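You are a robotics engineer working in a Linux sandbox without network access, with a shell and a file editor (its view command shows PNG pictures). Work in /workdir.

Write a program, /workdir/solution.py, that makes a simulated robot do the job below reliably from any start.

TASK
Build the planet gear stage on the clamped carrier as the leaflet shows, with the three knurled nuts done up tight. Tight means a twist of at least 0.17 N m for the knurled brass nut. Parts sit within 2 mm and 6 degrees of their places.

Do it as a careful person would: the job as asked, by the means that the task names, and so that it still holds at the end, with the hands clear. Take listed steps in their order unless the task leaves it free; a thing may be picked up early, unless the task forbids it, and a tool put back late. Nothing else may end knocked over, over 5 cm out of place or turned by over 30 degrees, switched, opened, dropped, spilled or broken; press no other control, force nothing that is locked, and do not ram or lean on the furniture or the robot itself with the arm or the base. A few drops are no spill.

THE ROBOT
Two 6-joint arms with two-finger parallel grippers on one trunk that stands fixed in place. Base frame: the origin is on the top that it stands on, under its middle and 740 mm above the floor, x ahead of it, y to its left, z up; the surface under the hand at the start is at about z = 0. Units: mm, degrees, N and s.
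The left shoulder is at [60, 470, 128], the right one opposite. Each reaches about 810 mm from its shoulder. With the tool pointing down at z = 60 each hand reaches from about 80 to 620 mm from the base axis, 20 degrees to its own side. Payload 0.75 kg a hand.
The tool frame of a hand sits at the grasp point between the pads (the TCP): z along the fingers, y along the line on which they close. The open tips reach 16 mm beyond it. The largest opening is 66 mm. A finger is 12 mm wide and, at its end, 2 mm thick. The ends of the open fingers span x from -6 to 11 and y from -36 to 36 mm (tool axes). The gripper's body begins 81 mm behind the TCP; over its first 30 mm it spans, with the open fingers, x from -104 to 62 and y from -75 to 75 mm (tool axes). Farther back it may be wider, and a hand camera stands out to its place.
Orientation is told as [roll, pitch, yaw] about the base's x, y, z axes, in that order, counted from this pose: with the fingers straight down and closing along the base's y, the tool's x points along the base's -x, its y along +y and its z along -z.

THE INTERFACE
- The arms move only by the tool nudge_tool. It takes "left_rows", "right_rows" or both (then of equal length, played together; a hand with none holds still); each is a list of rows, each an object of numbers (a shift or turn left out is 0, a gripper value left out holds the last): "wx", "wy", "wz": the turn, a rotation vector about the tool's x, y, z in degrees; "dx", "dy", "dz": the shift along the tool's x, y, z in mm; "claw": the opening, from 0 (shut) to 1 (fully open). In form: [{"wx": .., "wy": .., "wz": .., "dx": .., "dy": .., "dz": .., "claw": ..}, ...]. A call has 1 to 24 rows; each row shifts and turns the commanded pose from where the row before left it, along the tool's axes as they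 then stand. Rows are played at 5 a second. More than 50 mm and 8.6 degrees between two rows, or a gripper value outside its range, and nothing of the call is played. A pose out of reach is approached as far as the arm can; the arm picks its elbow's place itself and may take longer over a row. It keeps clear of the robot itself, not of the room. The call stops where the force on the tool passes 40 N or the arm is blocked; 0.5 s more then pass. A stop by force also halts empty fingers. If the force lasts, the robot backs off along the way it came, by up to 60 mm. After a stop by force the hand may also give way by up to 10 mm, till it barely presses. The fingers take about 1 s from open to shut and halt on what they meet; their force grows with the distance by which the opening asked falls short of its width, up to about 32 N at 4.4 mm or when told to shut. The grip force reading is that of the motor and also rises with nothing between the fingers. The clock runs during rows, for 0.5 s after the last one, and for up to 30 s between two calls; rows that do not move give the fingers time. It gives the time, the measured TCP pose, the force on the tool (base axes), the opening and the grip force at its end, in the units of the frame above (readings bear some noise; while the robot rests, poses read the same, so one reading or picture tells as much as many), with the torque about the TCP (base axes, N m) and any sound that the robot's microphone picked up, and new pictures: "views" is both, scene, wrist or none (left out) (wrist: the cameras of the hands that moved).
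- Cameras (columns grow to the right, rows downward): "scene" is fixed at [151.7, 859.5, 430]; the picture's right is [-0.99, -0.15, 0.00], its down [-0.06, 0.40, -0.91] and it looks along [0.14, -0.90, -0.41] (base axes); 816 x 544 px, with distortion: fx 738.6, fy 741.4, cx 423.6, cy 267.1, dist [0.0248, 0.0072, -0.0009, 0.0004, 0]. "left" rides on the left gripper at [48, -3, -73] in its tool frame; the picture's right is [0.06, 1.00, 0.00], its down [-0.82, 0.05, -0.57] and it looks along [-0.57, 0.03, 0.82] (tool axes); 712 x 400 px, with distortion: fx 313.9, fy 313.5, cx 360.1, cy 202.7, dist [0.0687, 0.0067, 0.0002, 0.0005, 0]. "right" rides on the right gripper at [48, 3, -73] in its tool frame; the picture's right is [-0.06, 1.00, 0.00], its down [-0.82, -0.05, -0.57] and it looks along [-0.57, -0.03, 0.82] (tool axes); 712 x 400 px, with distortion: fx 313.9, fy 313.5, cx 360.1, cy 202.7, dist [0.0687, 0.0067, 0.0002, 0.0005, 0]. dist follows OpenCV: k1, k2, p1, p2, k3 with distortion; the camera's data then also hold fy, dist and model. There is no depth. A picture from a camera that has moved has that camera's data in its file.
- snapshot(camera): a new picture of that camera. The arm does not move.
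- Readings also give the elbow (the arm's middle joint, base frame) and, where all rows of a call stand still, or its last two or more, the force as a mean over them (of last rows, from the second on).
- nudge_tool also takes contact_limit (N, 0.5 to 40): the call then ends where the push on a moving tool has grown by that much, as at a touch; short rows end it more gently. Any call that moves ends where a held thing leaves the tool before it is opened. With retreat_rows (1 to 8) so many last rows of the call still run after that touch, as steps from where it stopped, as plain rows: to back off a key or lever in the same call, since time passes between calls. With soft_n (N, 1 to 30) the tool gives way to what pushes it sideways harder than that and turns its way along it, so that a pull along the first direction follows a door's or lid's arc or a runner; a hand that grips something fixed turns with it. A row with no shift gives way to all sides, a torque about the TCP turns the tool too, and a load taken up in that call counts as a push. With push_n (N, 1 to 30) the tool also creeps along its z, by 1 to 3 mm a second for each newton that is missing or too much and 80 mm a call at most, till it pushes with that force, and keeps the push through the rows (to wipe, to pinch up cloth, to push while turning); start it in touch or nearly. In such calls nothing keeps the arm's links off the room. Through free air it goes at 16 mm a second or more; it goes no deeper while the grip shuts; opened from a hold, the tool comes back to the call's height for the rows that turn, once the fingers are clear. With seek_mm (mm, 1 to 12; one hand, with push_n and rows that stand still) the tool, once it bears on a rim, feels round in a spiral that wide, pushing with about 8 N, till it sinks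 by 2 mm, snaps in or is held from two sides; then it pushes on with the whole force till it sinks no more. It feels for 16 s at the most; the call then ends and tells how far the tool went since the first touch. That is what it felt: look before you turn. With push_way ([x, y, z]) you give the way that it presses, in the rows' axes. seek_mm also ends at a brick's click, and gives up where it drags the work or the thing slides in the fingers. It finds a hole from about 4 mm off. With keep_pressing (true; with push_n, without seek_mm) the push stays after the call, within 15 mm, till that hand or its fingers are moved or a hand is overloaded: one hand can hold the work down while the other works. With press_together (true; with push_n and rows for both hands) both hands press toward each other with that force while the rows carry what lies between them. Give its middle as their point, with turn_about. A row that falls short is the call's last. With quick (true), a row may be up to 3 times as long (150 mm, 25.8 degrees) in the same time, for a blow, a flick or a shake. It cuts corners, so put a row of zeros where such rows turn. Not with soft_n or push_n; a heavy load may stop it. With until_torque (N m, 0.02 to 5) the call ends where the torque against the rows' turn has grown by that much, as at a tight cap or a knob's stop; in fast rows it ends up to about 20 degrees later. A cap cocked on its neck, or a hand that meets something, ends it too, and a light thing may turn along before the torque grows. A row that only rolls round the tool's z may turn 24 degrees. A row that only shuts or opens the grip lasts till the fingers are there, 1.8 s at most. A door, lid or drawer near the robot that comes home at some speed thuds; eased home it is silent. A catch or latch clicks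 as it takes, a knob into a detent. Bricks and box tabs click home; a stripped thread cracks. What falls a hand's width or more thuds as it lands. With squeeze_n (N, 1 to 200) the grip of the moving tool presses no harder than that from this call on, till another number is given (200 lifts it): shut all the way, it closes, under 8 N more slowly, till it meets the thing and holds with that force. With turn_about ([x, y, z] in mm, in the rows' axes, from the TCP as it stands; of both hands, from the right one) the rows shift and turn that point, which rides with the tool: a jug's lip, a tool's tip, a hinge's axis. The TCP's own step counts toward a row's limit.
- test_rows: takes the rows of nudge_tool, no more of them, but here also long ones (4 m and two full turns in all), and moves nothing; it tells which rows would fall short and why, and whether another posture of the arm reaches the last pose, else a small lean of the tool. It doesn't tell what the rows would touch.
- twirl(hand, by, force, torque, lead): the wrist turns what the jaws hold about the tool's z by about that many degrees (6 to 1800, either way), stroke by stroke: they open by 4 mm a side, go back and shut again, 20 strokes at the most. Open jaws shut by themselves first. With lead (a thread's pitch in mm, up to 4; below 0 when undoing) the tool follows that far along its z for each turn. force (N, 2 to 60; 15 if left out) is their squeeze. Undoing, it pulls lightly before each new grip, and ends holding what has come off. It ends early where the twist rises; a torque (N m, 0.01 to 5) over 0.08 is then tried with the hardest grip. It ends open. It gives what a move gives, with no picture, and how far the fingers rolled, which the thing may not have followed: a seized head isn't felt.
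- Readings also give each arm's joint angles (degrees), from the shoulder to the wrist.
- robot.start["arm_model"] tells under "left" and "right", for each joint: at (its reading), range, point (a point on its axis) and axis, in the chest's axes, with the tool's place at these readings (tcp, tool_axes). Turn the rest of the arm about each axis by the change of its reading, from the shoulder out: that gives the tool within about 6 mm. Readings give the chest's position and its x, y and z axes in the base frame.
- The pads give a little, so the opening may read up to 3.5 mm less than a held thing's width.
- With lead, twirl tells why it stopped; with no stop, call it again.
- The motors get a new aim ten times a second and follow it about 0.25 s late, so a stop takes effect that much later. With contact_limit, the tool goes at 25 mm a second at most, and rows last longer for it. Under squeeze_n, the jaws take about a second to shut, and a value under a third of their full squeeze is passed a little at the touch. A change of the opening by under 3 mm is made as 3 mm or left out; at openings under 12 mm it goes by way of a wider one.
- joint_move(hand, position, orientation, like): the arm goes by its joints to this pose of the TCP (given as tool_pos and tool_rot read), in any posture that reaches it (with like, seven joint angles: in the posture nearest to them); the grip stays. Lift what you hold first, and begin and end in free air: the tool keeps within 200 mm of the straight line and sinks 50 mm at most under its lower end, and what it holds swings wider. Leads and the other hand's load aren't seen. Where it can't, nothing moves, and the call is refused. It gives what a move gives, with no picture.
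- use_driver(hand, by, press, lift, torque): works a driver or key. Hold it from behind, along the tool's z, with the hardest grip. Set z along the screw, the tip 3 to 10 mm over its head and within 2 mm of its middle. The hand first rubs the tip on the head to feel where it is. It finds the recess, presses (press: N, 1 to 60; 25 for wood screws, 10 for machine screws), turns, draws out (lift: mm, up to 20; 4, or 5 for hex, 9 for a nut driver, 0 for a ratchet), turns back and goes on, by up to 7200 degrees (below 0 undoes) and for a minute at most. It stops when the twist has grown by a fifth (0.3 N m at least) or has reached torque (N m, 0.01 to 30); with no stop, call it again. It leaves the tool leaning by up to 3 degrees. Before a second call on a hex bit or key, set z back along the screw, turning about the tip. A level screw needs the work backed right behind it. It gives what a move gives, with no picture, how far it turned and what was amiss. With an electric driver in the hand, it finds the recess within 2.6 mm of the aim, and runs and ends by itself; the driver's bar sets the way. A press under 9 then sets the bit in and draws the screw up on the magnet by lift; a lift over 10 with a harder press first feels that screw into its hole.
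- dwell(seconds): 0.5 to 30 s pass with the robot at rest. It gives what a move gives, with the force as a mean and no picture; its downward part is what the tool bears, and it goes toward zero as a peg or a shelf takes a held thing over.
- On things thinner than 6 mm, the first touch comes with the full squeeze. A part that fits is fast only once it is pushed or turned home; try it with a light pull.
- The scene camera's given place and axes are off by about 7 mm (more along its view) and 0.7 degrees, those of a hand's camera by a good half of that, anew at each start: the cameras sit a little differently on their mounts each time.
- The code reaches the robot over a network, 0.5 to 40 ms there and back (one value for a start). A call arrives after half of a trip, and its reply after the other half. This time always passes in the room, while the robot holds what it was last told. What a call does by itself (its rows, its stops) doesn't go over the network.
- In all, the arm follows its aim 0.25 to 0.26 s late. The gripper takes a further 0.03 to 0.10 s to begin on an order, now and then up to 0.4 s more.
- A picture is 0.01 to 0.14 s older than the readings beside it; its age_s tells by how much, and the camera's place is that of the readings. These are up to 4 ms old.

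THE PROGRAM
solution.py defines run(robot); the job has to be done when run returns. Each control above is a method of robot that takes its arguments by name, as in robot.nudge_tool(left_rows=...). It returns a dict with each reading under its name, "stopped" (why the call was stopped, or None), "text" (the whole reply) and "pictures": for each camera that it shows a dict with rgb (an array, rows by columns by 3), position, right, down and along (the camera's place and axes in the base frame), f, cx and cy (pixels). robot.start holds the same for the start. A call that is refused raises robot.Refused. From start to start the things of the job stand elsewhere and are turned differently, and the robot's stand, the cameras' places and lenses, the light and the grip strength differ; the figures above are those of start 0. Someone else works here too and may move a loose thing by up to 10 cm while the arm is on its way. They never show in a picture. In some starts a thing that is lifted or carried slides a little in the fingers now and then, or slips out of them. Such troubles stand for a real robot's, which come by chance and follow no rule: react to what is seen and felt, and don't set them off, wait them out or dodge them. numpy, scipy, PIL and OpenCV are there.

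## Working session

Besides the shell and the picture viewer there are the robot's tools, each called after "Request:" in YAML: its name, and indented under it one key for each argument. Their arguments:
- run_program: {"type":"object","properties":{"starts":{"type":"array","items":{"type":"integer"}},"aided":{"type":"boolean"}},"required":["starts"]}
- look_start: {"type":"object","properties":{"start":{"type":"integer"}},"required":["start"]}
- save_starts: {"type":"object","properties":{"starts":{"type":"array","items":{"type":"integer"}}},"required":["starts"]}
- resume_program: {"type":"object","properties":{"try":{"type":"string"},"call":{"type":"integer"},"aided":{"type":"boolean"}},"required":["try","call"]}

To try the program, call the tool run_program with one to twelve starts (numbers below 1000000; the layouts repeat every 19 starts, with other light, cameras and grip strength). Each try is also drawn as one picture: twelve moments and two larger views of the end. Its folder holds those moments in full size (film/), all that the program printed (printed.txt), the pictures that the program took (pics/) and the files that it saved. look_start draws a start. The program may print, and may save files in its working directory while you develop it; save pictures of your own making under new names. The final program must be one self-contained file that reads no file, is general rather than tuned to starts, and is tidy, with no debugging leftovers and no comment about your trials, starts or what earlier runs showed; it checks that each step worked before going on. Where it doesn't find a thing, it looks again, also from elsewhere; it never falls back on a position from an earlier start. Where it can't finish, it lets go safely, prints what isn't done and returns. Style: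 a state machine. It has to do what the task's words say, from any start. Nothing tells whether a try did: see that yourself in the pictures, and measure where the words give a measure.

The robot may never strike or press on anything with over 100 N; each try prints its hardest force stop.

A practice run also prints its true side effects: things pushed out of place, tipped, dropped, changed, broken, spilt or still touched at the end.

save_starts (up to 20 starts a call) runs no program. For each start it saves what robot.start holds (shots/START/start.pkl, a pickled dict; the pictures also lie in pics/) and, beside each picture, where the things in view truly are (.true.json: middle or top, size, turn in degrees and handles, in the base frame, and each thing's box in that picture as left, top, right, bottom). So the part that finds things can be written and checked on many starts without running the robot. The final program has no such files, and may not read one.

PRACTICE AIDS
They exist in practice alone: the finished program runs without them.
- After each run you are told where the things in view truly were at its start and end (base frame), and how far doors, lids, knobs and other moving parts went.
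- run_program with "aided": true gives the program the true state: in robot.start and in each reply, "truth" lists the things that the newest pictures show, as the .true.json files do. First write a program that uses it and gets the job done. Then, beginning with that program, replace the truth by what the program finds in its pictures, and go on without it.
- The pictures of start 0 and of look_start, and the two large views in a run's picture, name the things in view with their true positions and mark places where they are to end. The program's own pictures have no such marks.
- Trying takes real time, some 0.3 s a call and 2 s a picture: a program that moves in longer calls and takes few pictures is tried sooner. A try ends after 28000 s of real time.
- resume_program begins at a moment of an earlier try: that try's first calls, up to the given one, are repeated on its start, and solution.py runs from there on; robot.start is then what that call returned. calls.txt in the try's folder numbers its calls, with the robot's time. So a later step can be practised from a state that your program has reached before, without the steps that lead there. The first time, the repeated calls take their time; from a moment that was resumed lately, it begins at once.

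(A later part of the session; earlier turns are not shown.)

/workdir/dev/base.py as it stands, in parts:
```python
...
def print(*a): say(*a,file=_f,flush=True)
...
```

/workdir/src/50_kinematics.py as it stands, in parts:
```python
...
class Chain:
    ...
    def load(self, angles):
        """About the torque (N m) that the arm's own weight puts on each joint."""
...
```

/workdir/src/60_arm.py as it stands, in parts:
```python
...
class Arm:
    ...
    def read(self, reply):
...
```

```bash
cd /workdir; cat dev/rec.py dev/e5.py; cat tmp/brief.py
```

```text
import pickle, time, os, sys
np.set_printoptions(precision=1,suppress=True,linewidth=200)
_f=open('out.txt','w') if '/runs/' in os.getcwd() else sys.stdout
class Rec:
    now=None
    def __init__(s,robot,n=0):
        s.r=robot; s.n=n; s.Refused=robot.Refused; s.start=robot.start; s.log=[('start',{},s.strip(robot.start))]; s.t=0; s.t0=time.time(); s.last=dict(robot.start); Rec.now=s
    def strip(s,o): return {**o,'pictures':{a:{x:y for x,y in b.items() if x!='rgb'} for a,b in o.get('pictures',{}).items()}}
    def __getattr__(s,n):
        if n.startswith('__'): raise AttributeError(n)
        def f(**k):
            o=getattr(s.r,n)(**k); s.n+=1; s.log.append((n,k,s.strip(o))); s.t=o.get('t',s.t); s.last.update(o); return o
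        return f
    def __reduce__(s): return (_rec,())
    def save(s): pickle.dump(s.log,open('log.pkl','wb'))
def _rec(): return Rec.now
def trace(*a):
    r=Rec.now; _f.write('%d %.0fs '%(r.n,r.t)+' '.join('%.2f'%x if isinstance(x,float) else str(x) for x in a)+'\n'); _f.flush()
def shot(name,view,items):
    im=(255*(np.clip(view.rgb[...,::-1],0,255)/255)**.75).astype(np.uint8); im=cv2.resize(im,None,fx=2,fy=2,interpolation=cv2.INTER_CUBIC)
    for it in items:
        p,t,w=view.edges(*it)
        if len(p)==0: continue
        off,tr,_=view.match(it[1],p,t,w,2)
        for (u,v),t in zip(view.project(apply(it[1],p))*2+.5,tr/w): cv2.circle(im,(int(u*16),int(v*16)),12,(0,255,0) if t>.4 else (0,0,255),-1,cv2.LINE_AA,4)
    os.makedirs('ov',exist_ok=True); cv2.imwrite('ov/%04d_%s.jpg'%(Rec.now.n,name),im)
NAMES={'planet pin':'pin','flanged bronze bush':'bush','planet gear':'planet','toothed ring gear':'ring','sun gear shaft':'sun','carrier top plate':'plate','sun shaft bearing':'bearing','knurled brass nut':'nut'}
def truth(name,near,within=40):
    T=[t for t in Rec.now.last.get('truth',[]) if NAMES.get(t['name'])==name and norm(np.subtract(t['centre'][:2],near[:2]))<within]
    if not T: return None
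    t=min(T,key=lambda t:norm(np.subtract(t['centre'][:2],near[:2]))); return (t['centre'],t['foot_top_z'],t['tilt'],t['yaw'])
class _P(pickle.Pickler):
    def persistent_id(s,o):
        if isinstance(o,type) and globals().get(o.__name__) is o and o.__module__==_P.__module__: return ('c',o.__name__)
        if isinstance(o,Kind): return ('k',o.name)
        if isinstance(o,Rec): return ('r','')
class _U(pickle.Unpickler):
    def persistent_load(s,p): return globals()[p[1]] if p[0]=='c' else Rec.now if p[0]=='r' else next(k for k in KINDS if k.name==p[1])
import io
def _make(c,d):
    o=object.__new__(c); o.__dict__.update(d); return o
class _P(_P):
    def persistent_id(s,o):
        if o is _make: return ('c','_make')
        return super().persistent_id(o)
    def reducer_override(s,o):
        if not isinstance(o,type) and type(o).__module__==_P.__module__ and hasattr(o,'__dict__') and not callable(o): return (_make,(type(o),{}),{k:v for k,v in o.__dict__.items() if k not in('picture','last_view')})
        return NotImplemented
def dump(o,name):
    with open(name,'wb') as f: _P(f).dump(o)
def undump(name): return _U(open(name,'rb')).load()
import json,glob
SCATTER=[.4,.4,.4,.12,.12,.08]
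def reachable(arm,target):
    out=(target[:3,3]-arm.chain.shoulder)*(1,1,0); axis=unit(np.cross(out,UP))
    for a in range(0,40,2):
        t=pose(rot(axis*a)@target[:3,:3],target[:3,3]); q=arm.joints_for(t)
        if q is not None and q[2]>30: return t
    return target
def say(o): return [l[:300] for l in o['text'].split('\n') if not l.startswith(('left_','right_','chest','truth','t:'))][:4]
class X:
    def __init__(s,r):
        s.r=r; s.cal=Calibration(); s.arms={h:Arm(r,h,s.cal) for h in HANDS}; s.built=[]; s.held=None
    def park(s,a):
        a.go(pose(TOOL_DOWN,[a.tool[0,3],a.tool[1,3],max(a.tool[2,3],150)])) if a.tool[2,3]<100 else None
        sg=1 if a.hand=='left' else -1
        a.go(pose(rot([0,0,-sg*20])@TOOL_DOWN,a.chain.shoulder*(1,1,0)+[250,-sg*60,200]),opening=66)
    def shape(s):
        sh=CARRIER
        for k,p in s.built: sh=sh+k.shape.moved(*p)
        return sh
    def see_carrier(s,a,v):
        cover=[(s.kind.shape,a.tool@s.held)] if s.held is not None else []
        e=inverse(v.camera)@s.cal.carrier; f=a.sight(v,s.shape(),s.cal.carrier,True,SCATTER,.3,cover)
        s.cs='car %.2f n%d'%(f.score,f.count); return f
    def see_part(s,a,v,k):
        if k is PLATE and s.yaw is None:
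            f=v.find(k.shape,s.cal.watched,np.diag(np.square([3,3,2,1,1,1.]))); s.yaw=yaw_of(max((v.fit(k.shape,f.pose@upright(0,0,0,y),[1,1,1,1,1,5]) for y in range(0,120,8)),key=lambda f:f.score).pose); trace('yaw',s.yaw)
        fr=s.cal.watched@upright(0,0,0,s.yaw or 0); f=a.sight(v,k.shape,fr,False,[.3,.3,.8,1,1,3 if k is PLATE else .1],.35)
        s.yaw=yaw_of(f.pose) if k is PLATE else s.yaw; fr=s.cal.watched@upright(0,0,0,s.yaw or 0)
        trace('part %.2f'%f.score,f.pose[:3,3],'tilt %.1f'%tilt_of(f.pose),'est',fr[:3,3]); shot('part',v,[(k.shape,f.pose)]); return fr
    def see_held(s,a,v,sp):
        T=a.tool; R=np.kron(np.eye(2),T[:3,:3]); k=s.kind
        off=apply(inverse(s.held),[3,0,TIP-k.hold/2]); fr=T@s.held@pose(None,off)
        f=v.find(k.shape.moved(*-off),fr,R@np.diag(np.square(sp))@R.T); new=inverse(T)@f.pose@pose(None,-off)
        s.hs='held %.2f n%d %s'%(f.score,f.count,step_between(s.held,new))
        if f.score>.3: s.held=new
    def plan(s,slot,at):
        k=slot.kind; best=None; sh=s.shape(); fp=finger_points(k.width+6)
        room=[sh.gap(apply(upright(*slot.place,slot.loose)@grasp(k,spin,0),fp)) for spin in SPINS]
        for lean in (0,) if k is NUT else (0,8,-8,16,-16,24,-24,32,-32):
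            if best and best[0]<abs(lean)/8: break
            for h,a in s.arms.items():
                def cost(T):
                    q=a.joints_for(T); return 1e3 if q is None else abs(q[5])/120+max(0,45-q[2])/12+max(0,q[0]-72)/4
                G=[grasp(k,spin,lean) for spin in SPINS]
                c1=np.array([cost(at@g) for g in G]); c2=np.array([cost(slot.frame(s.cal.carrier,slot.entry)@g)+max(0,6-rm)/2 for g,rm in zip(G,room)])
                c1=c1+np.array([3*(apply(at@g,[[-104,0,-100],[62,0,-81]])[:,0].max()>560) for g in G]); C=c1[:,None]+c2[None]+abs(lean)/8
                if k is PLATE: C+=1e3*((SPINS[:,None]-SPINS)%120!=0)
                i,j=np.unravel_index(C.argmin(),C.shape)
                if best is None or C[i,j]<best[0]: best=(C[i,j],a,G[i],SPINS[j]-SPINS[i],SPINS[i],lean,room[j],max(room))
        trace('PLAN',k.name,best[0],best[1].hand,best[3:]); return best[1:4] if best[0]<100 else None
    def do(s,slot,xy,yaw=0):
        k=s.kind=slot.kind; s.yaw=yaw; p=s.plan(slot,upright(*xy,s.cal.table,yaw))
        if p is None: return False
        a,g,turn=p; s.hand=a
        for b in s.arms.values():
            if b is not a and norm(b.tool[:2,3]-b.chain.shoulder[:2])>300: s.park(b)
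        s.cal.watch(xy,4); part=s.cal.watched@upright(0,0,0,yaw); s.yaw=None if k is PLATE else 0; wide=min(k.width+16,66)
        a.go(reachable(a,shifted(part@g,UP*(130-(part@g)[2,3]))),opening=66,look=True); part=s.see_part(a,a.view(),k)
        if k is PLATE:
            d=wrap(yaw_of(part)-yaw,120); trace('plate yaw off',d); s.yaw=yaw+d; part=s.cal.watched@upright(0,0,0,s.yaw)
        a.go(shifted(part@g,UP*(k.hold+10)),opening=wide+10,look=True); part=s.see_part(a,a.view(),k)
        for i in range(4):
            a.dip(part@g,rise=10*(i>0),look=i==0)
            if i==0: part=s.see_part(a,a.view(),k)
            e=a.tool[:3,3]-(part@g)[:3,3]; trace('grasp err',e)
            if norm(e[:2])<1.6 and -2.5<e[2]<1.5: break
            a.learn_lag(part@g)
        a.grip(0,squeeze_n=200); s.held=inverse(a.tool)@part; trace('closed',a.opening,s.r.last[a.hand+'_grasp_force'],a.force)
        mid=apply(s.held,inverse(g)[:3,:3].T@[0,0,0]+apply(g,[0,0,TIP-k.hold/2])); s.held=shifted(s.held,[0,-mid[1],0])
        a.go(reachable(a,shifted(a.tool,UP*100)),look=True,pace=25); v=a.view(); s.see_held(a,v,[1.5,.7,1.5,1.5 if k is not RING else 5,3,2]); trace(s.hs,a.opening); shot('held',v,[(k.shape,a.tool@s.held)])
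        if a.opening<3: raise Blocked('slipped')
        s.job=(slot,a.hand,turn); s.mark('lift')
        return s.place()
    def mark(s,name):
        s.r.save(); dump(s,'ck_%d.pkl'%s.r.n); trace('CHECKPOINT',name,s.r.n)
    def place(s):
        slot,h,turn=s.job; a=s.arms[h]; k=slot.kind
        def goal(z): return slot.frame(s.cal.carrier,z,turn)
        def aim(z): return goal(z)@inverse(s.held)
        def foot(): return (a.tool@s.held)[:3,3]
        def height(): return foot()[2]-s.cal.table
        def look(z):
            v=a.view(); f=s.see_carrier(a,v); s.see_held(a,v,[.7,.3,.7,.5,1.5,1]); e=step_between(slot.frame(f.pose if f.score>.3 else s.cal.carrier,z,turn),a.tool@s.held); trace(s.cs,s.hs,'ERR',e,'F',a.force,truth(k.name,goal(z)[:2,3],15))
            shot('place',v,[(s.shape(),f.pose,[(k.shape,a.tool@s.held)]),(k.shape,a.tool@s.held,[(s.shape(),s.cal.carrier)])]); return e
        top=DISC+72
        a.go(reachable(a,aim(top)),look=True)
        if a.opening<3: raise Blocked('slipped')
        look(top)
        mid=max(slot.entry+16,DISC+48*(k in (PLATE,PLANET,RING,SUN)))
        a.go(reachable(a,aim(mid)),look=True,pace=15); look(mid)
        if a.opening<3: raise Blocked('slipped')
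        def off(): return foot()[:2]-goal(0)[:2,3]
        def state(tag): trace('   ',tag,'h %.1f'%(height()-slot.entry),'xy',off(),'yaw %.1f'%step_between(goal(0),a.tool@s.held)[5],'F',a.force,(truth(k.name,goal(0)[:2,3],15) or [0,0,0])[1:3])
        a.dip(aim(slot.entry+4),rise=12,look=True); look(slot.entry+4); a.learn_lag(aim(slot.entry+4))
        def inside(): return height()<slot.entry-2.5
        for i in range(10):
            a.dip(aim(slot.entry-5),rise=15*(i>0)); state('dip')
            if k is NUT and norm(off())<.8: break
            if inside(): break
            a.learn_lag(aim(height())); lag=a.lag
            for j in range(3):
                if norm(off())>1.6 or inside(): break
                a.dip(aim(height()-6-j),circle=1.5+.5*j); state('circle'); a.learn_lag(aim(height()),1)
            a.lag=lag
            if inside(): break
            if i%2: look(slot.entry)
        if k is NUT:
            s.mark('nut'); return s.nut()
        stuck=0
        while height()>slot.loose+1.2 and stuck<4 and inside():
            before=height(); a.dip(aim(max(before-7,slot.loose-1-2*stuck)),circle=1.2*(stuck>0)+.4*stuck); state('lower'); a.learn_lag(aim(height()),.5)
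            stuck=stuck+1 if before-height()<1 else 0
        look(slot.loose)
        if not inside(): trace('NOT IN'); s.mark('fail'); raise Blocked('not in')
        a.dip(aim(height())); a.grip(k.width+6); s.held=None
        return s.leave()
    def leave(s):
        slot,h,turn=s.job; a=s.arms[h]; k=slot.kind; G=slot.frame(s.cal.carrier,slot.seat,turn)
        a.go(reachable(a,shifted(a.tool,UP*(DISC+75-a.tool[2,3]+TIP))),pace=15,look=True)
        v=a.view(); s.see_carrier(a,v); f=v.find(k.shape,G,np.diag(np.square([1,1,4,2,2,2.])),[(s.shape(),s.cal.carrier)]); trace('PLACED',k.name,'%.2f'%f.score,step_between(G,f.pose),truth(k.name,G[:2,3],20))
        shot('done',v,[(k.shape,f.pose,[(s.shape(),s.cal.carrier)])]); s.built.append((k,(*slot.place,slot.seat,turn))); a.go(reachable(a,shifted(a.tool,UP*20))); s.mark('done'); return True
    def nut(s):
        slot,h,turn=s.job; a=s.arms[h]; G=slot.frame(s.cal.carrier,slot.seat,turn); a.dip(slot.frame(s.cal.carrier,(a.tool@s.held)[2,3]-s.cal.table-2,turn)@inverse(s.held))
        for i in range(5):
            o=s.r.twirl(hand=h,by=1440,force=15,torque=.25,lead=1.0); a.read(o); a.resync(); trace('TWIRL',say(o),a.opening); s.held=None
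            v=a.view(); s.see_carrier(a,v); shot('nut',v,[(s.shape(),s.cal.carrier)]); s.r.last.update(s.r.dwell(seconds=.5)); trace('  tool',step_between(G@grasp(NUT,0,0),a.tool)[:3],a.tool[:2,2],truth('nut',G[:2,3],15))
            if 'twist' in o['text'] or 'torque' in str(o['stopped']): break
        return s.leave()
    def press_test(s,a):
        P=s.cal.carrier@pose(rot([0,0,-50 if a.hand=='left' else 50])@TOOL_DOWN,[-20,-42 if a.hand=='right' else 42,DISC+TIP+5])
        a.go(shifted(P,UP*60),opening=0); a.go(shifted(P,UP*15),pace=10); a.go(P,pace=8)
        def st(t):
            a.nudge([{}]*4); np.set_printoptions(precision=2); trace('PRESS',t,a.tool[:3,3]-P[:3,3],'c-q',a.command-a.angles,'F',a.force,'tau',a.chain.rates(a.angles)[:3].T@a.force*57.3/1000); np.set_printoptions(precision=1)
        st('free')
        for d in (9,5,10,15,20,25): a.sink(d); st(d)
        a.go(shifted(P,UP*70),opening=66,pace=15)
def run(robot):
    r=Rec(robot)
    try:
        if 'arm_model' not in robot.start or robot.start['t']>0:
            name,n=open('/workdir/dev/resume.txt').read().split(); x=undump(f'/workdir/runs/{name}/ck_{n}.pkl'); r.n=int(n)
            x.todo=[l for l in leaflet()[-len(x.todo):]] if x.todo else []
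            for a in x.arms.values(): a.read(robot.start); a.lag=getattr(a,'lag',a.command-a.angles)
            if x.held is not None: x.place()
        else:
            x=X(r); T={}; st=int(os.getcwd().split('start')[-1])%19; x.T=T; x.todo=leaflet()
            L=[t for f in glob.glob(f'/workdir/shots/{st}/pics/*.true.json') for t in json.load(open(f))['things']]+r.start['truth']
            for t in L:
                K=T.setdefault(NAMES.get(t['name']),[])
                if all(norm(np.subtract(t['centre'][:2],c))>5 for c,_ in K): K.append((t['centre'][:2],t['yaw']))
            x.cal.state[18:20]={0:(338,-28),10:(338,-28),13:(333,-24),4:(338,-24),6:(338,-26),9:(345,-25)}[st]
            for a in x.arms.values(): x.park(a)
            for h in ('right','left'):
                a=x.arms[h]; c=x.cal.carrier[:3,3]; out=unit((c-a.chain.shoulder)*(1,1,0))
                for back,z in ((130,200),(50,120)):
                    a.go(reachable(a,pose(rot([0,0,bearing_of(out)])@TOOL_DOWN,c-back*out+UP*z)),look=True); x.see_carrier(a,a.view())
                if st in (): x.press_test(a)
                if h=='right': x.park(a)
            trace(x.cal.state)
        while x.todo:
            slot=x.todo.pop(0); K=x.T[slot.kind.name]; K.sort(key=lambda t:t[0][1])
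            if not K: trace('no',slot.kind.name); continue
            xy,yaw=K.pop(-1 if slot.place[1]>5 else 0)
            try: x.do(slot,xy,yaw+30*(slot.kind is PLATE))
            except Blocked as e:
                if 'slip' not in str(e): raise
                a=x.hand; x.held=None; at=a.tool[:3,3]; a.go(reachable(a,shifted(a.tool,UP*(220-at[2]))),opening=66,look=True); shot('slip',a.view(),[])
                t=[t for t in r.last['truth'] if NAMES.get(t['name'])==slot.kind.name and all(norm(np.subtract(t['centre'][:2],c))>3 for c,_ in K) and all(norm(np.subtract(t['centre'][:2],x.cal.carrier[:2,3])-p[:2])>5 for k,p in x.built if k is slot.kind)]
                trace('SLIP',slot.kind.name,'from',xy,'hand',at,t)
                if len(t)==1 and t[0]['tilt']<3 and t[0]['foot_top_z'][0]<2: K.insert(len(K) if slot.place[1]>5 else 0,(t[0]['centre'][:2],t[0]['yaw'])); x.todo.insert(0,slot)
                elif slot.kind is PIN: x.todo=[l for l in x.todo if l.place!=slot.place]
    except Exception:
        import traceback; trace(traceback.format_exc())
    finally:
        r.save(); print(time.time()-r.t0)
import sys,re
# compact view of an e5 trace: brief.py run from to
L=open(f'/workdir/runs/{sys.argv[1]}/out.txt').read().split('\n'); a,b=int(sys.argv[2]),int(sys.argv[3]); pat=sys.argv[4] if len(sys.argv)>4 else '.'
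n=0
for l in L:
    m=re.match(r'(\d+) \d+s (.*)',l)
    if m: n=int(m[1]); l=m[1]+' '+m[2]
    if a<=n<=b and re.search(pat,l): print(re.sub(r'\[ ','[',re.sub(r' +',' ',l)).replace('np.int64','').replace('.0,',',').replace('.0]',']')[:230])
```

```bash
cd /workdir; for s in 19 25 28; do echo == $s; tail -n 22 runs/010_start$s/out.txt | cut -c1-260; done
```

```text
== 19
177 366s     dip h -3.3 xy [-0.1 -0.1] yaw -0.1 F [ 1.4 -1.7  3.6] ([40.0, 56.0], 0)
178 368s     lower h -10.3 xy [-0.6  0.4] yaw -0.0 F [ 2.9 -3.4  3.3] ([33.0, 49.0], 0)
179 368s     lower h -14.3 xy [-0.3  0.3] yaw 0.1 F [ 1.5 -2.2  2.9] ([29.0, 46.0], 0)
180 368s car 0.61 n788 held 0.73 n146 [ 0.1  0.  -0.1 -0.1  0.2  0. ] ERR [-0.7  0.2 -0.1  0.   0.1  0.1] F [ 1.5 -2.2  2.9] ([321.0, -48.0, 37.0], [29.0, 45.0], 0, -1.0)
183 373s PLACED planet 0.96 [ 0.   0.1 -0.6  0.2  0.1  0. ] ([321.0, -48.0, 34.0], [26.0, 42.0], 0, -1.0)
184 374s CHECKPOINT done 184
184 374s PLAN ring 2.20 right (np.int64(20), np.int64(40), 0, 2.800606526332874, 2.800606526332882)
186 387s part 0.68 [ 139.2 -271.    -2.3] tilt 1.4 est [ 139.2 -271.    -1.7]
186 387s Traceback (most recent call last):
  File "solution.py", line 1046, in run
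    try: x.do(slot,xy,yaw+30*(slot.kind is PLATE))
         ~~~~^^^^^^^^^^^^^^^^^^^^^^^^^^^^^^^^^^^^^
  File "solution.py", line 943, in do
    a.go(shifted(part@g,UP*(k.hold+10)),opening=wide+10,look=True); part=s.see_part(a,a.view(),k)
    ~~~~^^^^^^^^^^^^^^^^^^^^^^^^^^^^^^^^^^^^^^^^^^^^^^^^^^^^^^^^^^
  File "solution.py", line 686, in go
    return self.turn(self.joints_near(target) - self.angles, **options)
                     ~~~~~~~~~~~~~~~~^^^^^^^^
  File "solution.py", line 681, in joints_near
    raise Blocked(f'the {self.hand} hand cannot reach {np.round(target[:3, 3])}')
<run_path>.Blocked: the right hand cannot reach [ 112. -233.   42.]

== 25
155 327s Traceback (most recent call last):
  File "solution.py", line 1046, in run
    try: x.do(slot,xy,yaw+30*(slot.kind is PLATE))
         ~~~~^^^^^^^^^^^^^^^^^^^^^^^^^^^^^^^^^^^^^
  File "solution.py", line 953, in do
    if a.opening<3: raise Blocked('slipped')
                    ^^^^^^^^^^^^^^^^^^^^^^^^
<run_path>.Blocked: slipped

During handling of the above exception, another exception occurred:

Traceback (most recent call last):
  File "solution.py", line 1049, in run
    a=x.hand; x.held=None; at=a.tool[:3,3]; a.go(reachable(a,shifted(a.tool,UP*(220-at[2]))),opening=66,look=True); shot('slip',a.view(),[])
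                                            ~~~~^^^^^^^^^^^^^^^^^^^^^^^^^^^^^^^^^^^^^^^^^^^^^^^^^^^^^^^^^^^^^^^^^^
  File "solution.py", line 686, in go
    return self.turn(self.joints_near(target) - self.angles, **options)
                     ~~~~~~~~~~~~~~~~^^^^^^^^
  File "solution.py", line 681, in joints_near
    raise Blocked(f'the {self.hand} hand cannot reach {np.round(target[:3, 3])}')
<run_path>.Blocked: the left hand cannot reach [223. 323. 220.]

== 28
19 52s     lower h -5.6 xy [-0.7  0.5] yaw 0.2 F [1.  1.3 4.2] ([19.0, 59.0], 2)
20 53s     lower h -5.9 xy [-0.7  0.5] yaw 0.2 F [1.  1.4 2.8] ([19.0, 59.0], 2)
21 56s     lower h -12.0 xy [-0.9 -0.1] yaw 0.2 F [-2.9 -4.8 -1.1] ([13.0, 52.0], 3)
22 56s car 0.56 n487 held 0.31 n65 [ 0.6  0.   0.2 -0.   0.2  0. ] ERR [-0.8 -1.  -2.  -0.1  0.2  0.2] F [-2.9 -4.8 -1.1] ([362.0, -25.0, 33.0], [13.0, 52.0], 3, -106.0)
25 60s PLACED pin 0.52 [ 0.1 -0.1 -0.2 -0.3 -0.4  0. ] ([362.0, -25.0, 32.0], [12.0, 51.0], 0, -106.0)
26 61s CHECKPOINT done 26
26 61s PLAN pin 0.60 left (np.int64(110), np.int64(120), 0, 6.131963626022232, 9.99932942970747)
28 68s part 0.49 [177.2 273.1   0. ] tilt 0.1 est [177.2 273.1   0.1]
28 68s Traceback (most recent call last):
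  File "solution.py", line 1046, in run
    try: x.do(slot,xy,yaw+30*(slot.kind is PLATE))
         ~~~~^^^^^^^^^^^^^^^^^^^^^^^^^^^^^^^^^^^^^
  File "solution.py", line 943, in do
    a.go(shifted(part@g,UP*(k.hold+10)),opening=wide+10,look=True); part=s.see_part(a,a.view(),k)
    ~~~~^^^^^^^^^^^^^^^^^^^^^^^^^^^^^^^^^^^^^^^^^^^^^^^^^^^^^^^^^^
  File "solution.py", line 686, in go
    return self.turn(self.joints_near(target) - self.angles, **options)
                     ~~~~~~~~~~~~~~~~^^^^^^^^
  File "solution.py", line 681, in joints_near
    raise Blocked(f'the {self.hand} hand cannot reach {np.round(target[:3, 3])}')
<run_path>.Blocked: the left hand cannot reach [176. 276.  65.]
```

```bash
cd /workdir; python tmp/brief.py 010_start23 0 2000 'PLAN|PLACED|TWIRL|tool|SLIP|no |NOT'; tail -n 12 runs/010_start23/out.txt | cut -c1-300
```

```text
7 PLAN pin 1.25 left ((60), (220), -8, 7.168401218361598, 9.999329429707467)
27 PLACED pin 0.85 [-0.1 -0.1 -0.2 0.2 0. -0. ] ([362, -25, 32], [12, 51], 0, 147.0)
28 PLAN pin 0.60 left ((-40), (50), 0, 6.131963626022232, 9.99932942970747)
43 PLACED pin 0.59 [0.1 0.4 -0. 1. 0.5 -0. ] ([322, -2, 32], [12, 51], 0, -124.0)
44 PLAN pin 1.60 left ((260), (60), -8, 7.168401218361593, 9.999329429707478)
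66 PLACED pin 0.69 [0.2 0.1 -0.8 0. 0.4 0. ] ([322, -48, 32], [12, 51], 0, 126.0)
67 PLAN bush 1.30 left ((200), (80), -8, 5.824861572064077, 5.824861572064079)
92 PLACED bush 0.62 [0.1 0.3 -0.8 1.1 -0.5 0. ] ([362, -25, 34], [24, 43], 0, 74.0)
93 PLAN bush 0.71 left ((-30), (40), 0, 5.824861572064077, 5.824861572064077)
110 PLACED bush 0.57 [-0.8 -0.3 2.4 0.1 -0.2 0. ] ([321, -2, 34], [24, 43], 0, -100.0)
111 PLAN bush 1.28 left ((-30), (350), -8, 5.8248615720640755, 5.824861572064077)
140 PLACED bush 0.54 [-0.8 0.8 2.3 -0.6 0.7 -0. ] ([322, -48, 34], [24, 43], 0, -51.0)
141 PLAN planet 1.25 left ((250), (30), -8, 7.311558242429194, 11.544185116641344)
159 PLACED planet 0.92 [-0.2 -0.3 -0.3 0.4 0.1 0. ] ([362, -25, 34], [26, 42], 0, 175.0)
160 PLAN planet 0.57 left ((-300), (310), 0, 6.151377489466736, 9.886233729840786)
180 PLACED planet 0.94 [0.5 -0.1 -0.1 0.1 0.6 0. ] ([322, -2, 34], [26, 42], 0, 76.0)
181 PLAN planet 1.21 left ((280), (40), -8, 7.284889754487976, 8.656975568679837)
201 PLACED planet 0.94 [0. 0.4 -0.8 -0.2 0.1 0. ] ([321, -48, 34], [26, 42], 0, -167.0)
202 PLAN ring 1.64 right ((-90), (150), 0, 2.800606526332874, 2.800606526332882)
220 PLACED ring 0.85 [0.6 -1.1 -1.3 -0.2 0.3 0. ] ([335, -26, 33], [24, 42], 0, 179.0)
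221 PLAN sun 0.02 right ((-220), (280), 0, 11.314185583004694, 13.070466886655721)
241 PLACED sun 0.68 [0.5 0.3 0.8 0.6 0.6 -0. ] ([335, -25, 41], [14, 68], 1, -93.0)
242 PLAN plate 0.87 right ((-240), (300), 0, 5.1232995221097415, 5.123299522109747)
260 PLACED plate 0.55 [-0.1 0.1 -0.4 0.4 -0.1 0.2] ([335, -25, 53], [44, 61], 0, 150.0)
261 PLAN bearing 5.52 right ((-290), (350), 0, 1.0447762381480106, 1.0447762381480106)
277 PLACED bearing 0.77 [0.5 0.3 4.4 -0.6 0.2 0. ] ([335, -25, 63], [59, 68], 1, 93.0)
278 PLAN nut 1000.01 right ((60), (0), 0, 10.709843857798866, 12.377196500650772)
278 PLAN nut 0.19 right ((30), (10), 0, 6.798220558888893, 12.377196500650772)
289 TWIRL ['fingers rolled: 223.0', 'strokes: 5'] 66.10
291 tool [3.6 -2.5 -2.7] [-0. 0.] ([306, -25, 68], [57, 79], 0, -168.0)
292 TWIRL ['fingers rolled: 3.0', 'strokes: 3', 'stopped: the arm has no room for the strokes'] 22.80
294 tool [-1.7 -3.6 -2.5] [-0. -0.] ([306, -25, 68], [57, 79], 0, -170.0)
295 TWIRL ['fingers rolled: 163.0', 'strokes: 5', 'stopped: the arm has no room for the strokes'] 22.00
297 tool [1.8 4.2 -0.5] [-0. -0.] ([306, -25, 68], [57, 79], 0, 40.0)
298 TWIRL ['fingers rolled: 3.0', 'strokes: 3', 'stopped: the arm has no room for the strokes'] 22.00
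300 tool [2.1 4.1 -0.7] [-0. 0.] ([306, -25, 68], [57, 79], 0, 40.0)
301 TWIRL ['fingers rolled: 3.0', 'strokes: 3', 'stopped: the arm has no room for the strokes'] 22.40
303 tool [0.6 2.5 -1.7] [-0.1 0. ] ([306, -25, 68], [57, 79], 0, 39.0)
304 PLACED nut 0.67 [0. -0.3 4.2 -0.9 0.4 -0. ] ([306, -25, 68], [57, 79], 0, 38.0)
305 PLAN nut 0.21 right ((-200), (280), 0, 6.798220558888893, 12.377196500650772)
318 TWIRL ['fingers rolled: 172.0', 'strokes: 4'] 66.10
320 tool [1.5 -3.4 -1.4] [-0. -0.] ([349, -50, 69], [58, 80], 0, 123.0)
321 TWIRL ['fingers rolled: 351.0', 'strokes: 4'] 66.10
323 tool [2.4 -2.3 0. ] [-0. -0.] ([350, -50, 68], [57, 79], 0, 143.0)
324 TWIRL ['fingers rolled: 39.0', 'strokes: 3'] 66.10
326 tool [1. -2.6 3.1] [-0. -0.] ([350, -50, 67], [56, 78], 0, 106.0)
327 TWIRL ['fingers rolled: 234.0', 'strokes: 6'] 55.50
329 tool [0.1 -0.3 -1.2] [-0. -0.] ([349, -50, 67], [56, 78], 0, -125.0)
330 TWIRL ['fingers rolled: 65.0', 'strokes: 4', 'stopped: the arm has no room for the strokes'] 23.20
332 tool [0.4 -0.5 0.7] [-0.1 -0. ] ([350, -50, 67], [56, 78], 0, 174.0)
333 PLACED nut 0.66 [-0.2 -0.6 2.3 -0.6 0.4 0. ] ([349, -50, 67], [56, 78], 0, 174.0)
318 934s TWIRL ['fingers rolled: 172.0', 'strokes: 4'] 66.10
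320 936s   tool [ 1.5 -3.4 -1.4] [-0. -0.] ([349.0, -50.0, 69.0], [58.0, 80.0], 0, 123.0)
321 1014s TWIRL ['fingers rolled: 351.0', 'strokes: 4'] 66.10
323 1015s   tool [ 2.4 -2.3  0. ] [-0. -0.] ([350.0, -50.0, 68.0], [57.0, 79.0], 0, 143.0)
324 1081s TWIRL ['fingers rolled: 39.0', 'strokes: 3'] 66.10
326 1082s   tool [ 1.  -2.6  3.1] [-0. -0.] ([350.0, -50.0, 67.0], [56.0, 78.0], 0, 106.0)
327 1145s TWIRL ['fingers rolled: 234.0', 'strokes: 6'] 55.50
329 1147s   tool [ 0.1 -0.3 -1.2] [-0. -0.] ([349.0, -50.0, 67.0], [56.0, 78.0], 0, -125.0)
330 1185s TWIRL ['fingers rolled: 65.0', 'strokes: 4', 'stopped: the arm has no room for the strokes'] 23.20
332 1186s   tool [ 0.4 -0.5  0.7] [-0.1 -0. ] ([350.0, -50.0, 67.0], [56.0, 78.0], 0, 174.0)
333 1188s PLACED nut 0.66 [-0.2 -0.6  2.3 -0.6  0.4  0. ] ([349.0, -50.0, 67.0], [56.0, 78.0], 0, 174.0)
334 1189s CHECKPOINT done 334
```

```bash
cd /workdir; cat > tmp/t1.py <<'E'
import pickle,sys
L=pickle.load(open('/workdir/runs/010_start23/log.pkl','rb'))
for i,(n,k,o) in enumerate(L):
    if n=='twirl' and i<300:
        print(i,k); print('\n'.join(l[:260] for l in o['text'].split('\n') if not l.startswith(('left_','chest','truth'))))
print([t for t in L[-1][2].get('truth',[]) if 'nut' in t['name']][:1])
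E
python tmp/t1.py; python tmp/brief.py 010_start23 261 289; ls runs/010_start23 runs/010_start23/film; cat runs/010_start23/printed.txt
```

```text
289 {'hand': 'right', 'by': 1440, 'force': 15, 'torque': 0.25, 'lead': 1.0}
t: 683.4
right_tool_pos: [311.5, -28.0, 79.0]
right_tool_rot: [0.9, -0.9, -114.5]
right_wrist_force: [3.7, 5.7, 1.7]
right_mean force: [2.51, 4.86, 2.39]
right_wrist_torque: [-0.16, 0.17, -0.02]
right_opening: 66.1
right_grasp_force: 0.1
right_joint angles: [60.7, 34.3, 0.0, 67.9, -0.9, 78.6, 175.4]
right_elbow: [167.1, -279.9, 342.0]
fingers rolled: 223.0
strokes: 5
292 {'hand': 'right', 'by': 1440, 'force': 15, 'torque': 0.25, 'lead': 1.0}
t: 720.4
right_tool_pos: [306.2, -28.9, 79.6]
right_tool_rot: [0.9, -1.8, -113.9]
right_wrist_force: [1.5, 1.3, -0.8]
right_wrist_torque: [-0.14, -0.18, -0.02]
right_opening: 22.8
right_grasp_force: 12.6
right_joint angles: [61.2, 34.2, 0.0, 68.0, -1.1, 79.5, 175.3]
right_elbow: [165.0, -278.9, 342.8]
fingers rolled: 3.0
strokes: 3
stopped: the arm has no room for the strokes
295 {'hand': 'right', 'by': 1440, 'force': 15, 'torque': 0.25, 'lead': 1.0}
t: 768.8
right_tool_pos: [309.7, -21.0, 82.0]
right_tool_rot: [0.7, -1.4, -114.0]
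right_wrist_force: [5.8, 5.0, 2.6]
right_wrist_torque: [-0.31, -0.03, 0.06]
right_opening: 22.0
right_grasp_force: 12.6
right_joint angles: [61.2, 35.7, 0.0, 64.9, -0.9, 80.7, 175.3]
right_elbow: [168.0, -274.0, 336.9]
fingers rolled: 163.0
strokes: 5
stopped: the arm has no room for the strokes
298 {'hand': 'right', 'by': 1440, 'force': 15, 'torque': 0.25, 'lead': 1.0}
t: 802.8
right_tool_pos: [309.9, -21.1, 81.8]
right_tool_rot: [-0.5, -1.2, -114.9]
right_wrist_force: [-3.1, -9.8, -0.5]
right_wrist_torque: [0.26, -0.28, 0.01]
right_opening: 22.0
right_grasp_force: 15.2
right_joint angles: [60.7, 35.7, 0.0, 65.0, 0.4, 80.5, 175.5]
right_elbow: [169.0, -274.9, 337.0]
fingers rolled: 3.0
strokes: 3
stopped: the arm has no room for the strokes
[{'name': 'knurled brass nut', 'centre': [349.0, -50.0, 67.0], 'size': [24.0, 24.0, 22.0], 'yaw': 174.0, 'tilt': 0, 'foot_top_z': [56.0, 78.0]}]
261 CHECKPOINT done 261
261 PLAN bearing 5.52 right ((-290), (350), 0, 1.0447762381480106, 1.0447762381480106)
262 part 0.63 [569.7 -326.3 -1.3] tilt 0.3 est [569.7 -326.3 -1. ]
263 part 0.80 [570.2 -325.9 -1.5] tilt 0.1 est [570.1 -326. -1. ]
264 part 0.78 [570.4 -325.9 -1.4] tilt 0.1 est [570.3 -325.9 -1.1]
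264 grasp err [-0.1 3.5 5.9]
265 grasp err [-5.8 0.3 -2.3]
266 grasp err [1.3 -0.2 -0.6]
267 closed 24.70 33.20 [-2.4 -0.2 7.7]
268 held 0.72 n197 [-0.6 -0.1 0.8 0.1 -1.2 -0. ] 24.70
268 CHECKPOINT lift 268
269 car 0.49 n710 held 0.70 n199 [-0.1 -0.1 0.2 0. -0.2 -0. ] ERR [-0.2 -5. 10.4 0.5 -0.9 0. ] F [-7.7 -14.1 -4.1] ([334, -30, 112], [108, 117], 1, 94.0)
270 car 0.42 n742 held 0.74 n199 [-0. 0. 0.1 -0. -0.1 -0. ] ERR [0.8 0.4 -17. -1.1 0.5 0.1] F [-8. -13.2 -1.6] ([335, -25, 73], [69, 78], 2, 94.0)
271 car 0.47 n745 held 0.70 n199 [-0.1 0. 0. -0. -0.3 -0. ] ERR [1.7 3.1 6. 0.7 -0.1 0. ] F [1.5 1.7 4.1] ([336, -23, 84], [80, 88], 1, 94.0)
272 dip h -3.6 xy [0.4 0.9] yaw -0.0 F [-5.3 -10.4 1.4] ([66, 75], 1)
273 lower h -10.6 xy [0.7 0.4] yaw -0.1 F [3.7 6. 5.8] ([59, 68], 1)
274 car 0.41 n793 held 0.68 n199 [0. 0. 0. -0. 0.2 0. ] ERR [0.7 0.6 -1. -0. 0.1 -0. ] F [3.7 6. 5.8] ([335, -25, 64], [59, 68], 1, 94.0)
277 PLACED bearing 0.77 [0.5 0.3 4.4 -0.6 0.2 0. ] ([335, -25, 63], [59, 68], 1, 93.0)
278 CHECKPOINT done 278
278 PLAN nut 1000.01 right ((60), (0), 0, 10.709843857798866, 12.377196500650772)
278 PLAN nut 0.19 right ((30), (10), 0, 6.798220558888893, 12.377196500650772)
279 part 0.75 [339.9 -307.5 -1.4] tilt 0.1 est [339.9 -307.5 -1.1]
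280 part 0.73 [340. -307.5 -1.1] tilt 0.5 est [340. -307.5 -1.1]
281 part 0.62 [340.1 -307.4 -1.2] tilt 0.3 est [340.1 -307.5 -1.1]
281 grasp err [0.4 0.2 -1.6]
282 closed 22.00 32.60 [5.6 3.1 7.8]
283 held 0.66 n107 [0.4 0. 0.3 -0.3 1.5 0. ] 22.00
283 CHECKPOINT lift 283
284 car 0.42 n663 held 0.63 n107 [-0.2 -0. -0.2 -0. -1.4 0. ] ERR [1.1 -2. 0.9 0.3 -1.9 -0.6] F [-7.1 -13.7 -4.3] ([307, -28, 108], [96, 120], 2, 50.0)
285 car 0.42 n683 held 0.67 n105 [-0.1 0. 0. -0. -0.5 -0. ] ERR [-0.7 1.7 -2.8 0.3 -0.1 0.4] F [-2.3 -4.4 0.4] ([305, -24, 87], [76, 98], 0, 51.0)
286 car 0.43 n682 held 0.65 n106 [-0. -0. -0.1 0. -0.2 0. ] ERR [-0.2 1. 1.2 0.3 -0.1 -0.1] F [1.2 3.5 1.6] ([306, -25, 79], [67, 90], 0, 51.0)
287 dip h -2.5 xy [-0.3 0.2] yaw -0.0 F [2.4 2. 4.5] ([60, 82], 0)
287 CHECKPOINT nut 287
289 TWIRL ['fingers rolled: 223.0', 'strokes: 5'] 66.10
runs/010_start23:
calls.txt
ck_111.pkl
ck_118.pkl
ck_141.pkl
ck_149.pkl
ck_15.pkl
ck_160.pkl
ck_165.pkl
ck_181.pkl
ck_187.pkl
ck_202.pkl
ck_211.pkl
ck_221.pkl
ck_226.pkl
ck_242.pkl
ck_247.pkl
ck_261.pkl
ck_268.pkl
ck_278.pkl
ck_28.pkl
ck_283.pkl
ck_287.pkl
ck_305.pkl
ck_310.pkl
ck_316.pkl
ck_33.pkl
ck_334.pkl
ck_44.pkl
ck_52.pkl
ck_67.pkl
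ck_75.pkl
ck_93.pkl
ck_99.pkl
film
film.png
log.pkl
out.txt
ov
pics
printed.txt
solution.py

runs/010_start23/film:
00_0s.png
01_43s.png
02_82s.png
03_110s.png
04_159s.png
05_223s.png
06_311s.png
07_433s.png
08_601s.png
09_769s.png
10_1014s.png
11_1189s.png
1737.9287667274475
```

```bash
cd /workdir; ls runs; ls runs/010_start23/*.png runs/*.png 2>/dev/null | head; ls pics | head
```

```text
002_start0
003_start0
003_start1
003_start10
003_start11
003_start14
003_start6
004_start0
004_start1
004_start10
004_start13
005_start0
005_start10
005_start13
005_start8
006_start0
006_start10
006_start13
006_start4
007_start0
007_start4
007_start6
007_start9
008_start0
008_start4
008_start6
008_start9
009_start10
009_start13
010_start19
010_start23
010_start25
010_start28
runs/010_start23/film.png
```

View /workdir/runs/010_start23/film.png

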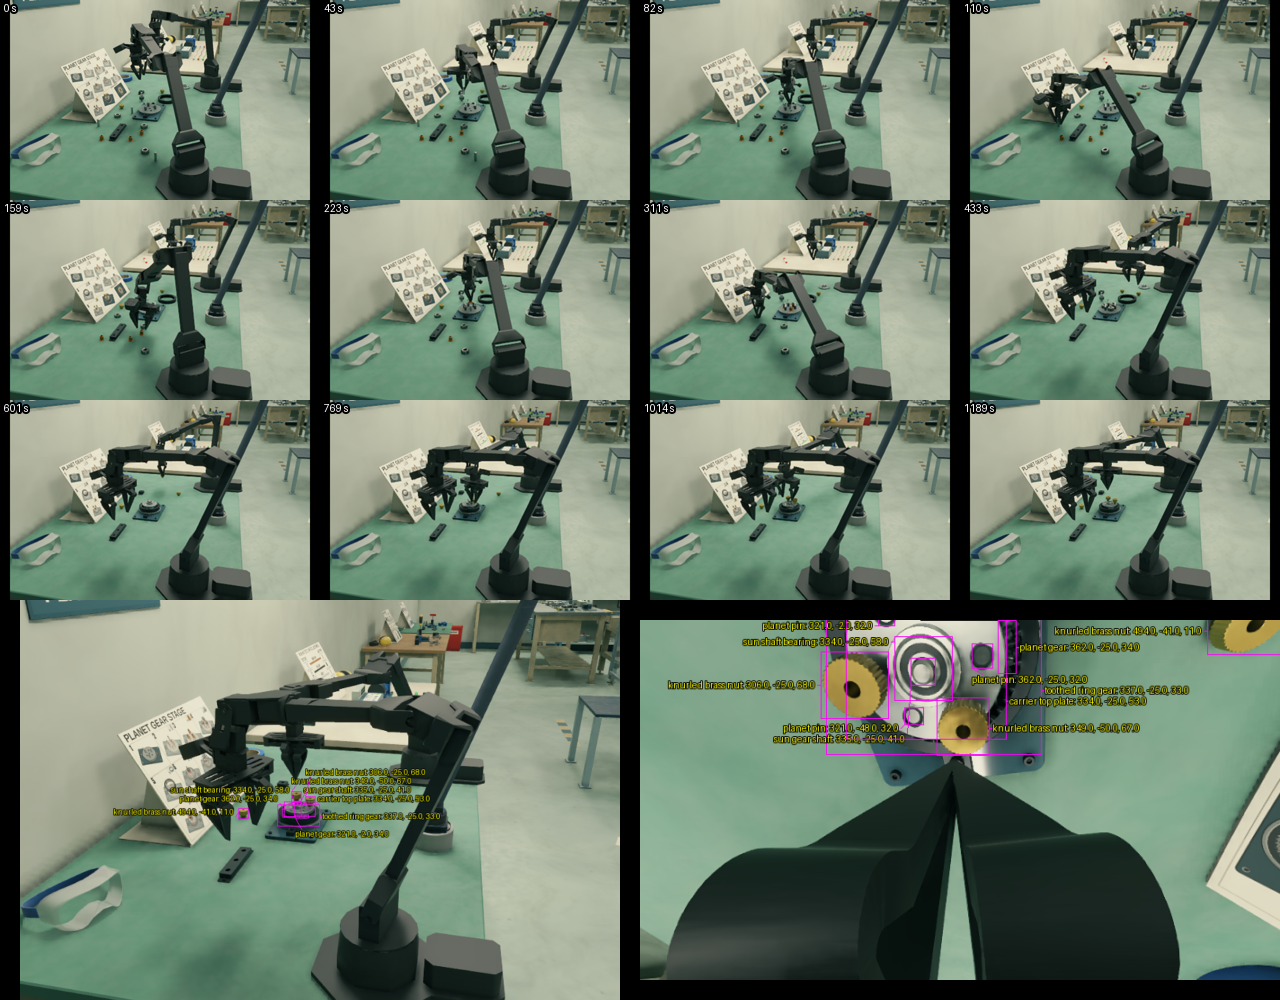

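```bash
cd /workdir; cat > tmp/t2.py <<'E'
import pickle,sys,glob,numpy as np
for d in sorted(glob.glob('/workdir/runs/0[01][06789]_*')):
    try: L=pickle.load(open(d+'/log.pkl','rb'))
    except Exception as e: continue
    lifts=0
    for i,(n,k,o) in enumerate(L):
        if k.get('squeeze_n'): lifts+=1
        if o.get('stopped') and 'left the tool' in str(o['stopped']):
            h='left' if 'left_rows' in k else 'right'
            print(d[-12:],i,'lift#',lifts,o['stopped'][:60],'t',L[i-1][2]['t'],o['t'],L[i-1][2].get(h+'_tool_pos'),o[h+'_tool_pos'],L[i-1][2].get(h+'_opening'),len(k[h+'_rows']))
    print(d[-12:],'lifts',lifts)
L=pickle.load(open('/workdir/runs/010_start23/log.pkl','rb'))
last=None
for i,(n,k,o) in enumerate(L):
    for t in o.get('truth',[]):
        if 'ring' in t['name'] and 'bearing' not in t['name'] and i>212:
            v=(t['centre'],t['yaw'],t['tilt'])
            if v!=last: print(i,v,end='; ')
            last=v
print([t for t in L[0][2]['truth'] if 'carrier' in t['name']])
E
python tmp/t2.py
```

```text
s/006_start0 lifts 0
/006_start10 lifts 0
/006_start13 lifts 0
s/006_start4 lifts 0
s/007_start0 lifts 1
s/007_start4 lifts 1
s/007_start6 lifts 1
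s/007_start9 lifts 1
s/008_start0 250 lift# 10 stopped in row 7 (right hand): the held thing left the tool; t 400.6 403.4 [137.6, -226.6, 124.1] [239.3, -82.3, 129.2] 11.9 12
s/008_start0 lifts 12
s/008_start4 273 lift# 7 stopped in row 5 (left hand): the held thing left the tool;  t 350.4 352.5 [477.4, 58.0, 19.8] [479.3, 57.1, 97.7] 32.2 8
s/008_start4 lifts 7
s/008_start6 lifts 4
s/008_start9 257 lift# 11 stopped in row 6 (right hand): the held thing left the tool; t 408.1 410.2 [283.6, -377.0, 59.2] [279.5, -380.1, 140.4] 8.8 8
s/008_start9 lifts 12
/009_start10 lifts 0
/009_start13 lifts 0
/010_start19 lifts 10
/010_start23 304 lift# 14 stopped in row 6 (right hand): the held thing left the tool; t 832.2 834.2 [308.4, -22.6, 80.7] [309.3, -24.0, 116.9] 22.4 6
/010_start23 333 lift# 15 stopped in row 6 (right hand): the held thing left the tool; t 1186.1 1188.1 [351.6, -50.6, 83.2] [351.7, -51.8, 115.1] 22.8 6
/010_start23 lifts 15
/010_start25 lifts 8
/010_start28 lifts 1
213 ([335.0, -24.0, 84.0], 180.0, 1); 214 ([337.0, -27.0, 57.0], 179.0, 1); 215 ([337.0, -26.0, 50.0], 179.0, 1); 216 ([337.0, -25.0, 44.0], 179.0, 1); 218 ([335.0, -26.0, 42.0], 179.0, 0); 219 ([335.0, -26.0, 33.0], 179.0, 0); 239 ([336.0, -26.0, 33.0], 179.0, 0); 289 ([337.0, -25.0, 33.0], 180.0, 0); [{'name': 'carrier top plate', 'centre': [223.0, -435.0, 9.0], 'size': [76.0, 76.0, 17.0], 'yaw': 96.0, 'tilt': 0, 'foot_top_z': [0.0, 17.0]}]
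```

```bash
cd /workdir; for s in 19 23 25 28; do echo == $s; python - <<E
import re
L=open('/workdir/runs/010_start$s/out.txt').read().split('\n')
cur=None
for l in L:
    if ' PLAN ' in l: cur=dict(name=l.split()[3],t=int(l.split()[1][:-1]),g=0,d=0,c=0,l=0)
    if cur:
        cur['g']+='grasp err' in l; cur['d']+=' dip ' in l; cur['c']+=' circle ' in l; cur['l']+=' lower ' in l
        if 'PLACED' in l: print(cur['name'],'%ds'%(int(l.split()[1][:-1])-cur['t']),'g%d d%d c%d l%d'%(cur['g'],cur['d'],cur['c'],cur['l']),end=' | ')
print()
E
done; python tmp/brief.py 010_start25 148 160
```

```text
== 19
pin 29s g1 d1 c0 l1 | pin 45s g2 d3 c1 l5 | pin 46s g3 d2 c2 l0 | bush 39s g4 d1 c0 l3 | bush 38s g1 d1 c0 l3 | bush 34s g1 d1 c0 l3 | planet 38s g4 d1 c1 l1 | planet 26s g1 d1 c0 l2 | planet 31s g2 d1 c0 l2 | 
== 23
pin 42s g4 d1 c1 l3 | pin 34s g1 d2 c1 l0 | pin 51s g4 d2 c2 l3 | bush 54s g4 d2 c2 l6 | bush 31s g2 d1 c0 l3 | bush 57s g3 d3 c4 l7 | planet 40s g4 d1 c1 l1 | planet 38s g1 d1 c1 l6 | planet 46s g2 d2 c2 l3 | ring 43s g4 d1 c0 l1 | sun 42s g1 d1 c1 l6 | plate 36s g1 d1 c1 l4 | bearing 39s g3 d1 c0 l1 | nut 247s g1 d1 c0 l0 | nut 352s g1 d2 c1 l0 | 
== 25
pin 38s g4 d1 c0 l1 | pin 34s g1 d1 c0 l1 | pin 43s g4 d1 c0 l1 | bush 53s g1 d3 c2 l8 | bush 36s g1 d1 c0 l6 | bush 50s g1 d3 c2 l7 | planet 29s g1 d1 c0 l2 | 
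== 28
pin 41s g1 d1 c1 l3 | 
148 PLACED planet 0.94 [-0.3 0.1 -0.8 -0. -0.1 0. ] ([362, -25, 34], [26, 42], 0, -1.0)
149 CHECKPOINT done 149
149 PLAN planet 0.58 left ((80), (150), 0, 6.151377489466736, 9.886233729840786)
150 part 0.75 [226.5 319.9 -0.2] tilt 0.2 est [226.5 319.9 -0.2]
152 part 0.00 [226.5 319.9 -0.2] tilt 0.0 est [226.5 319.9 -0.2]
153 part 0.00 [226.5 319.9 -0.2] tilt 0.0 est [226.5 319.9 -0.2]
153 grasp err [-0.6 -1.2 -0.1]
154 closed 0.00 21.50 [-1.1 0.7 0.6]
155 held 0.03 n30 [0.5 -0. 0.3 0. 0.1 0. ] 0.00
155 Traceback (most recent call last):
 File "solution.py", line 1046, in run
 try: x.do(slot,xy,yaw+30*(slot.kind is PLATE))
 ~~~~^^^^^^^^^^^^^^^^^^^^^^^^^^^^^^^^^^^^^
 File "solution.py", line 953, in do
 if a.opening<3: raise Blocked('slipped')
 ^^^^^^^^^^^^^^^^^^^^^^^^
<run_path>.Blocked: slipped
During handling of the above exception, another exception occurred:
Traceback (most recent call last):
 File "solution.py", line 1049, in run
 a=x.hand; x.held=None; at=a.tool[:3,3]; a.go(reachable(a,shifted(a.tool,UP*(220-at[2]))),opening=66,look=True); shot('slip',a.view(),[])
 ~~~~^^^^^^^^^^^^^^^^^^^^^^^^^^^^^^^^^^^^^^^^^^^^^^^^^^^^^^^^^^^^^^^^^^
 File "solution.py", line 686, in go
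 return self.turn(self.joints_near(target) - self.angles, **options)
 ~~~~~~~~~~~~~~~~^^^^^^^^
 File "solution.py", line 681, in joints_near
 raise Blocked(f'the {self.hand} hand cannot reach {np.round(target[:3, 3])}')
<run_path>.Blocked: the left hand cannot reach [223. 323. 220.]
```

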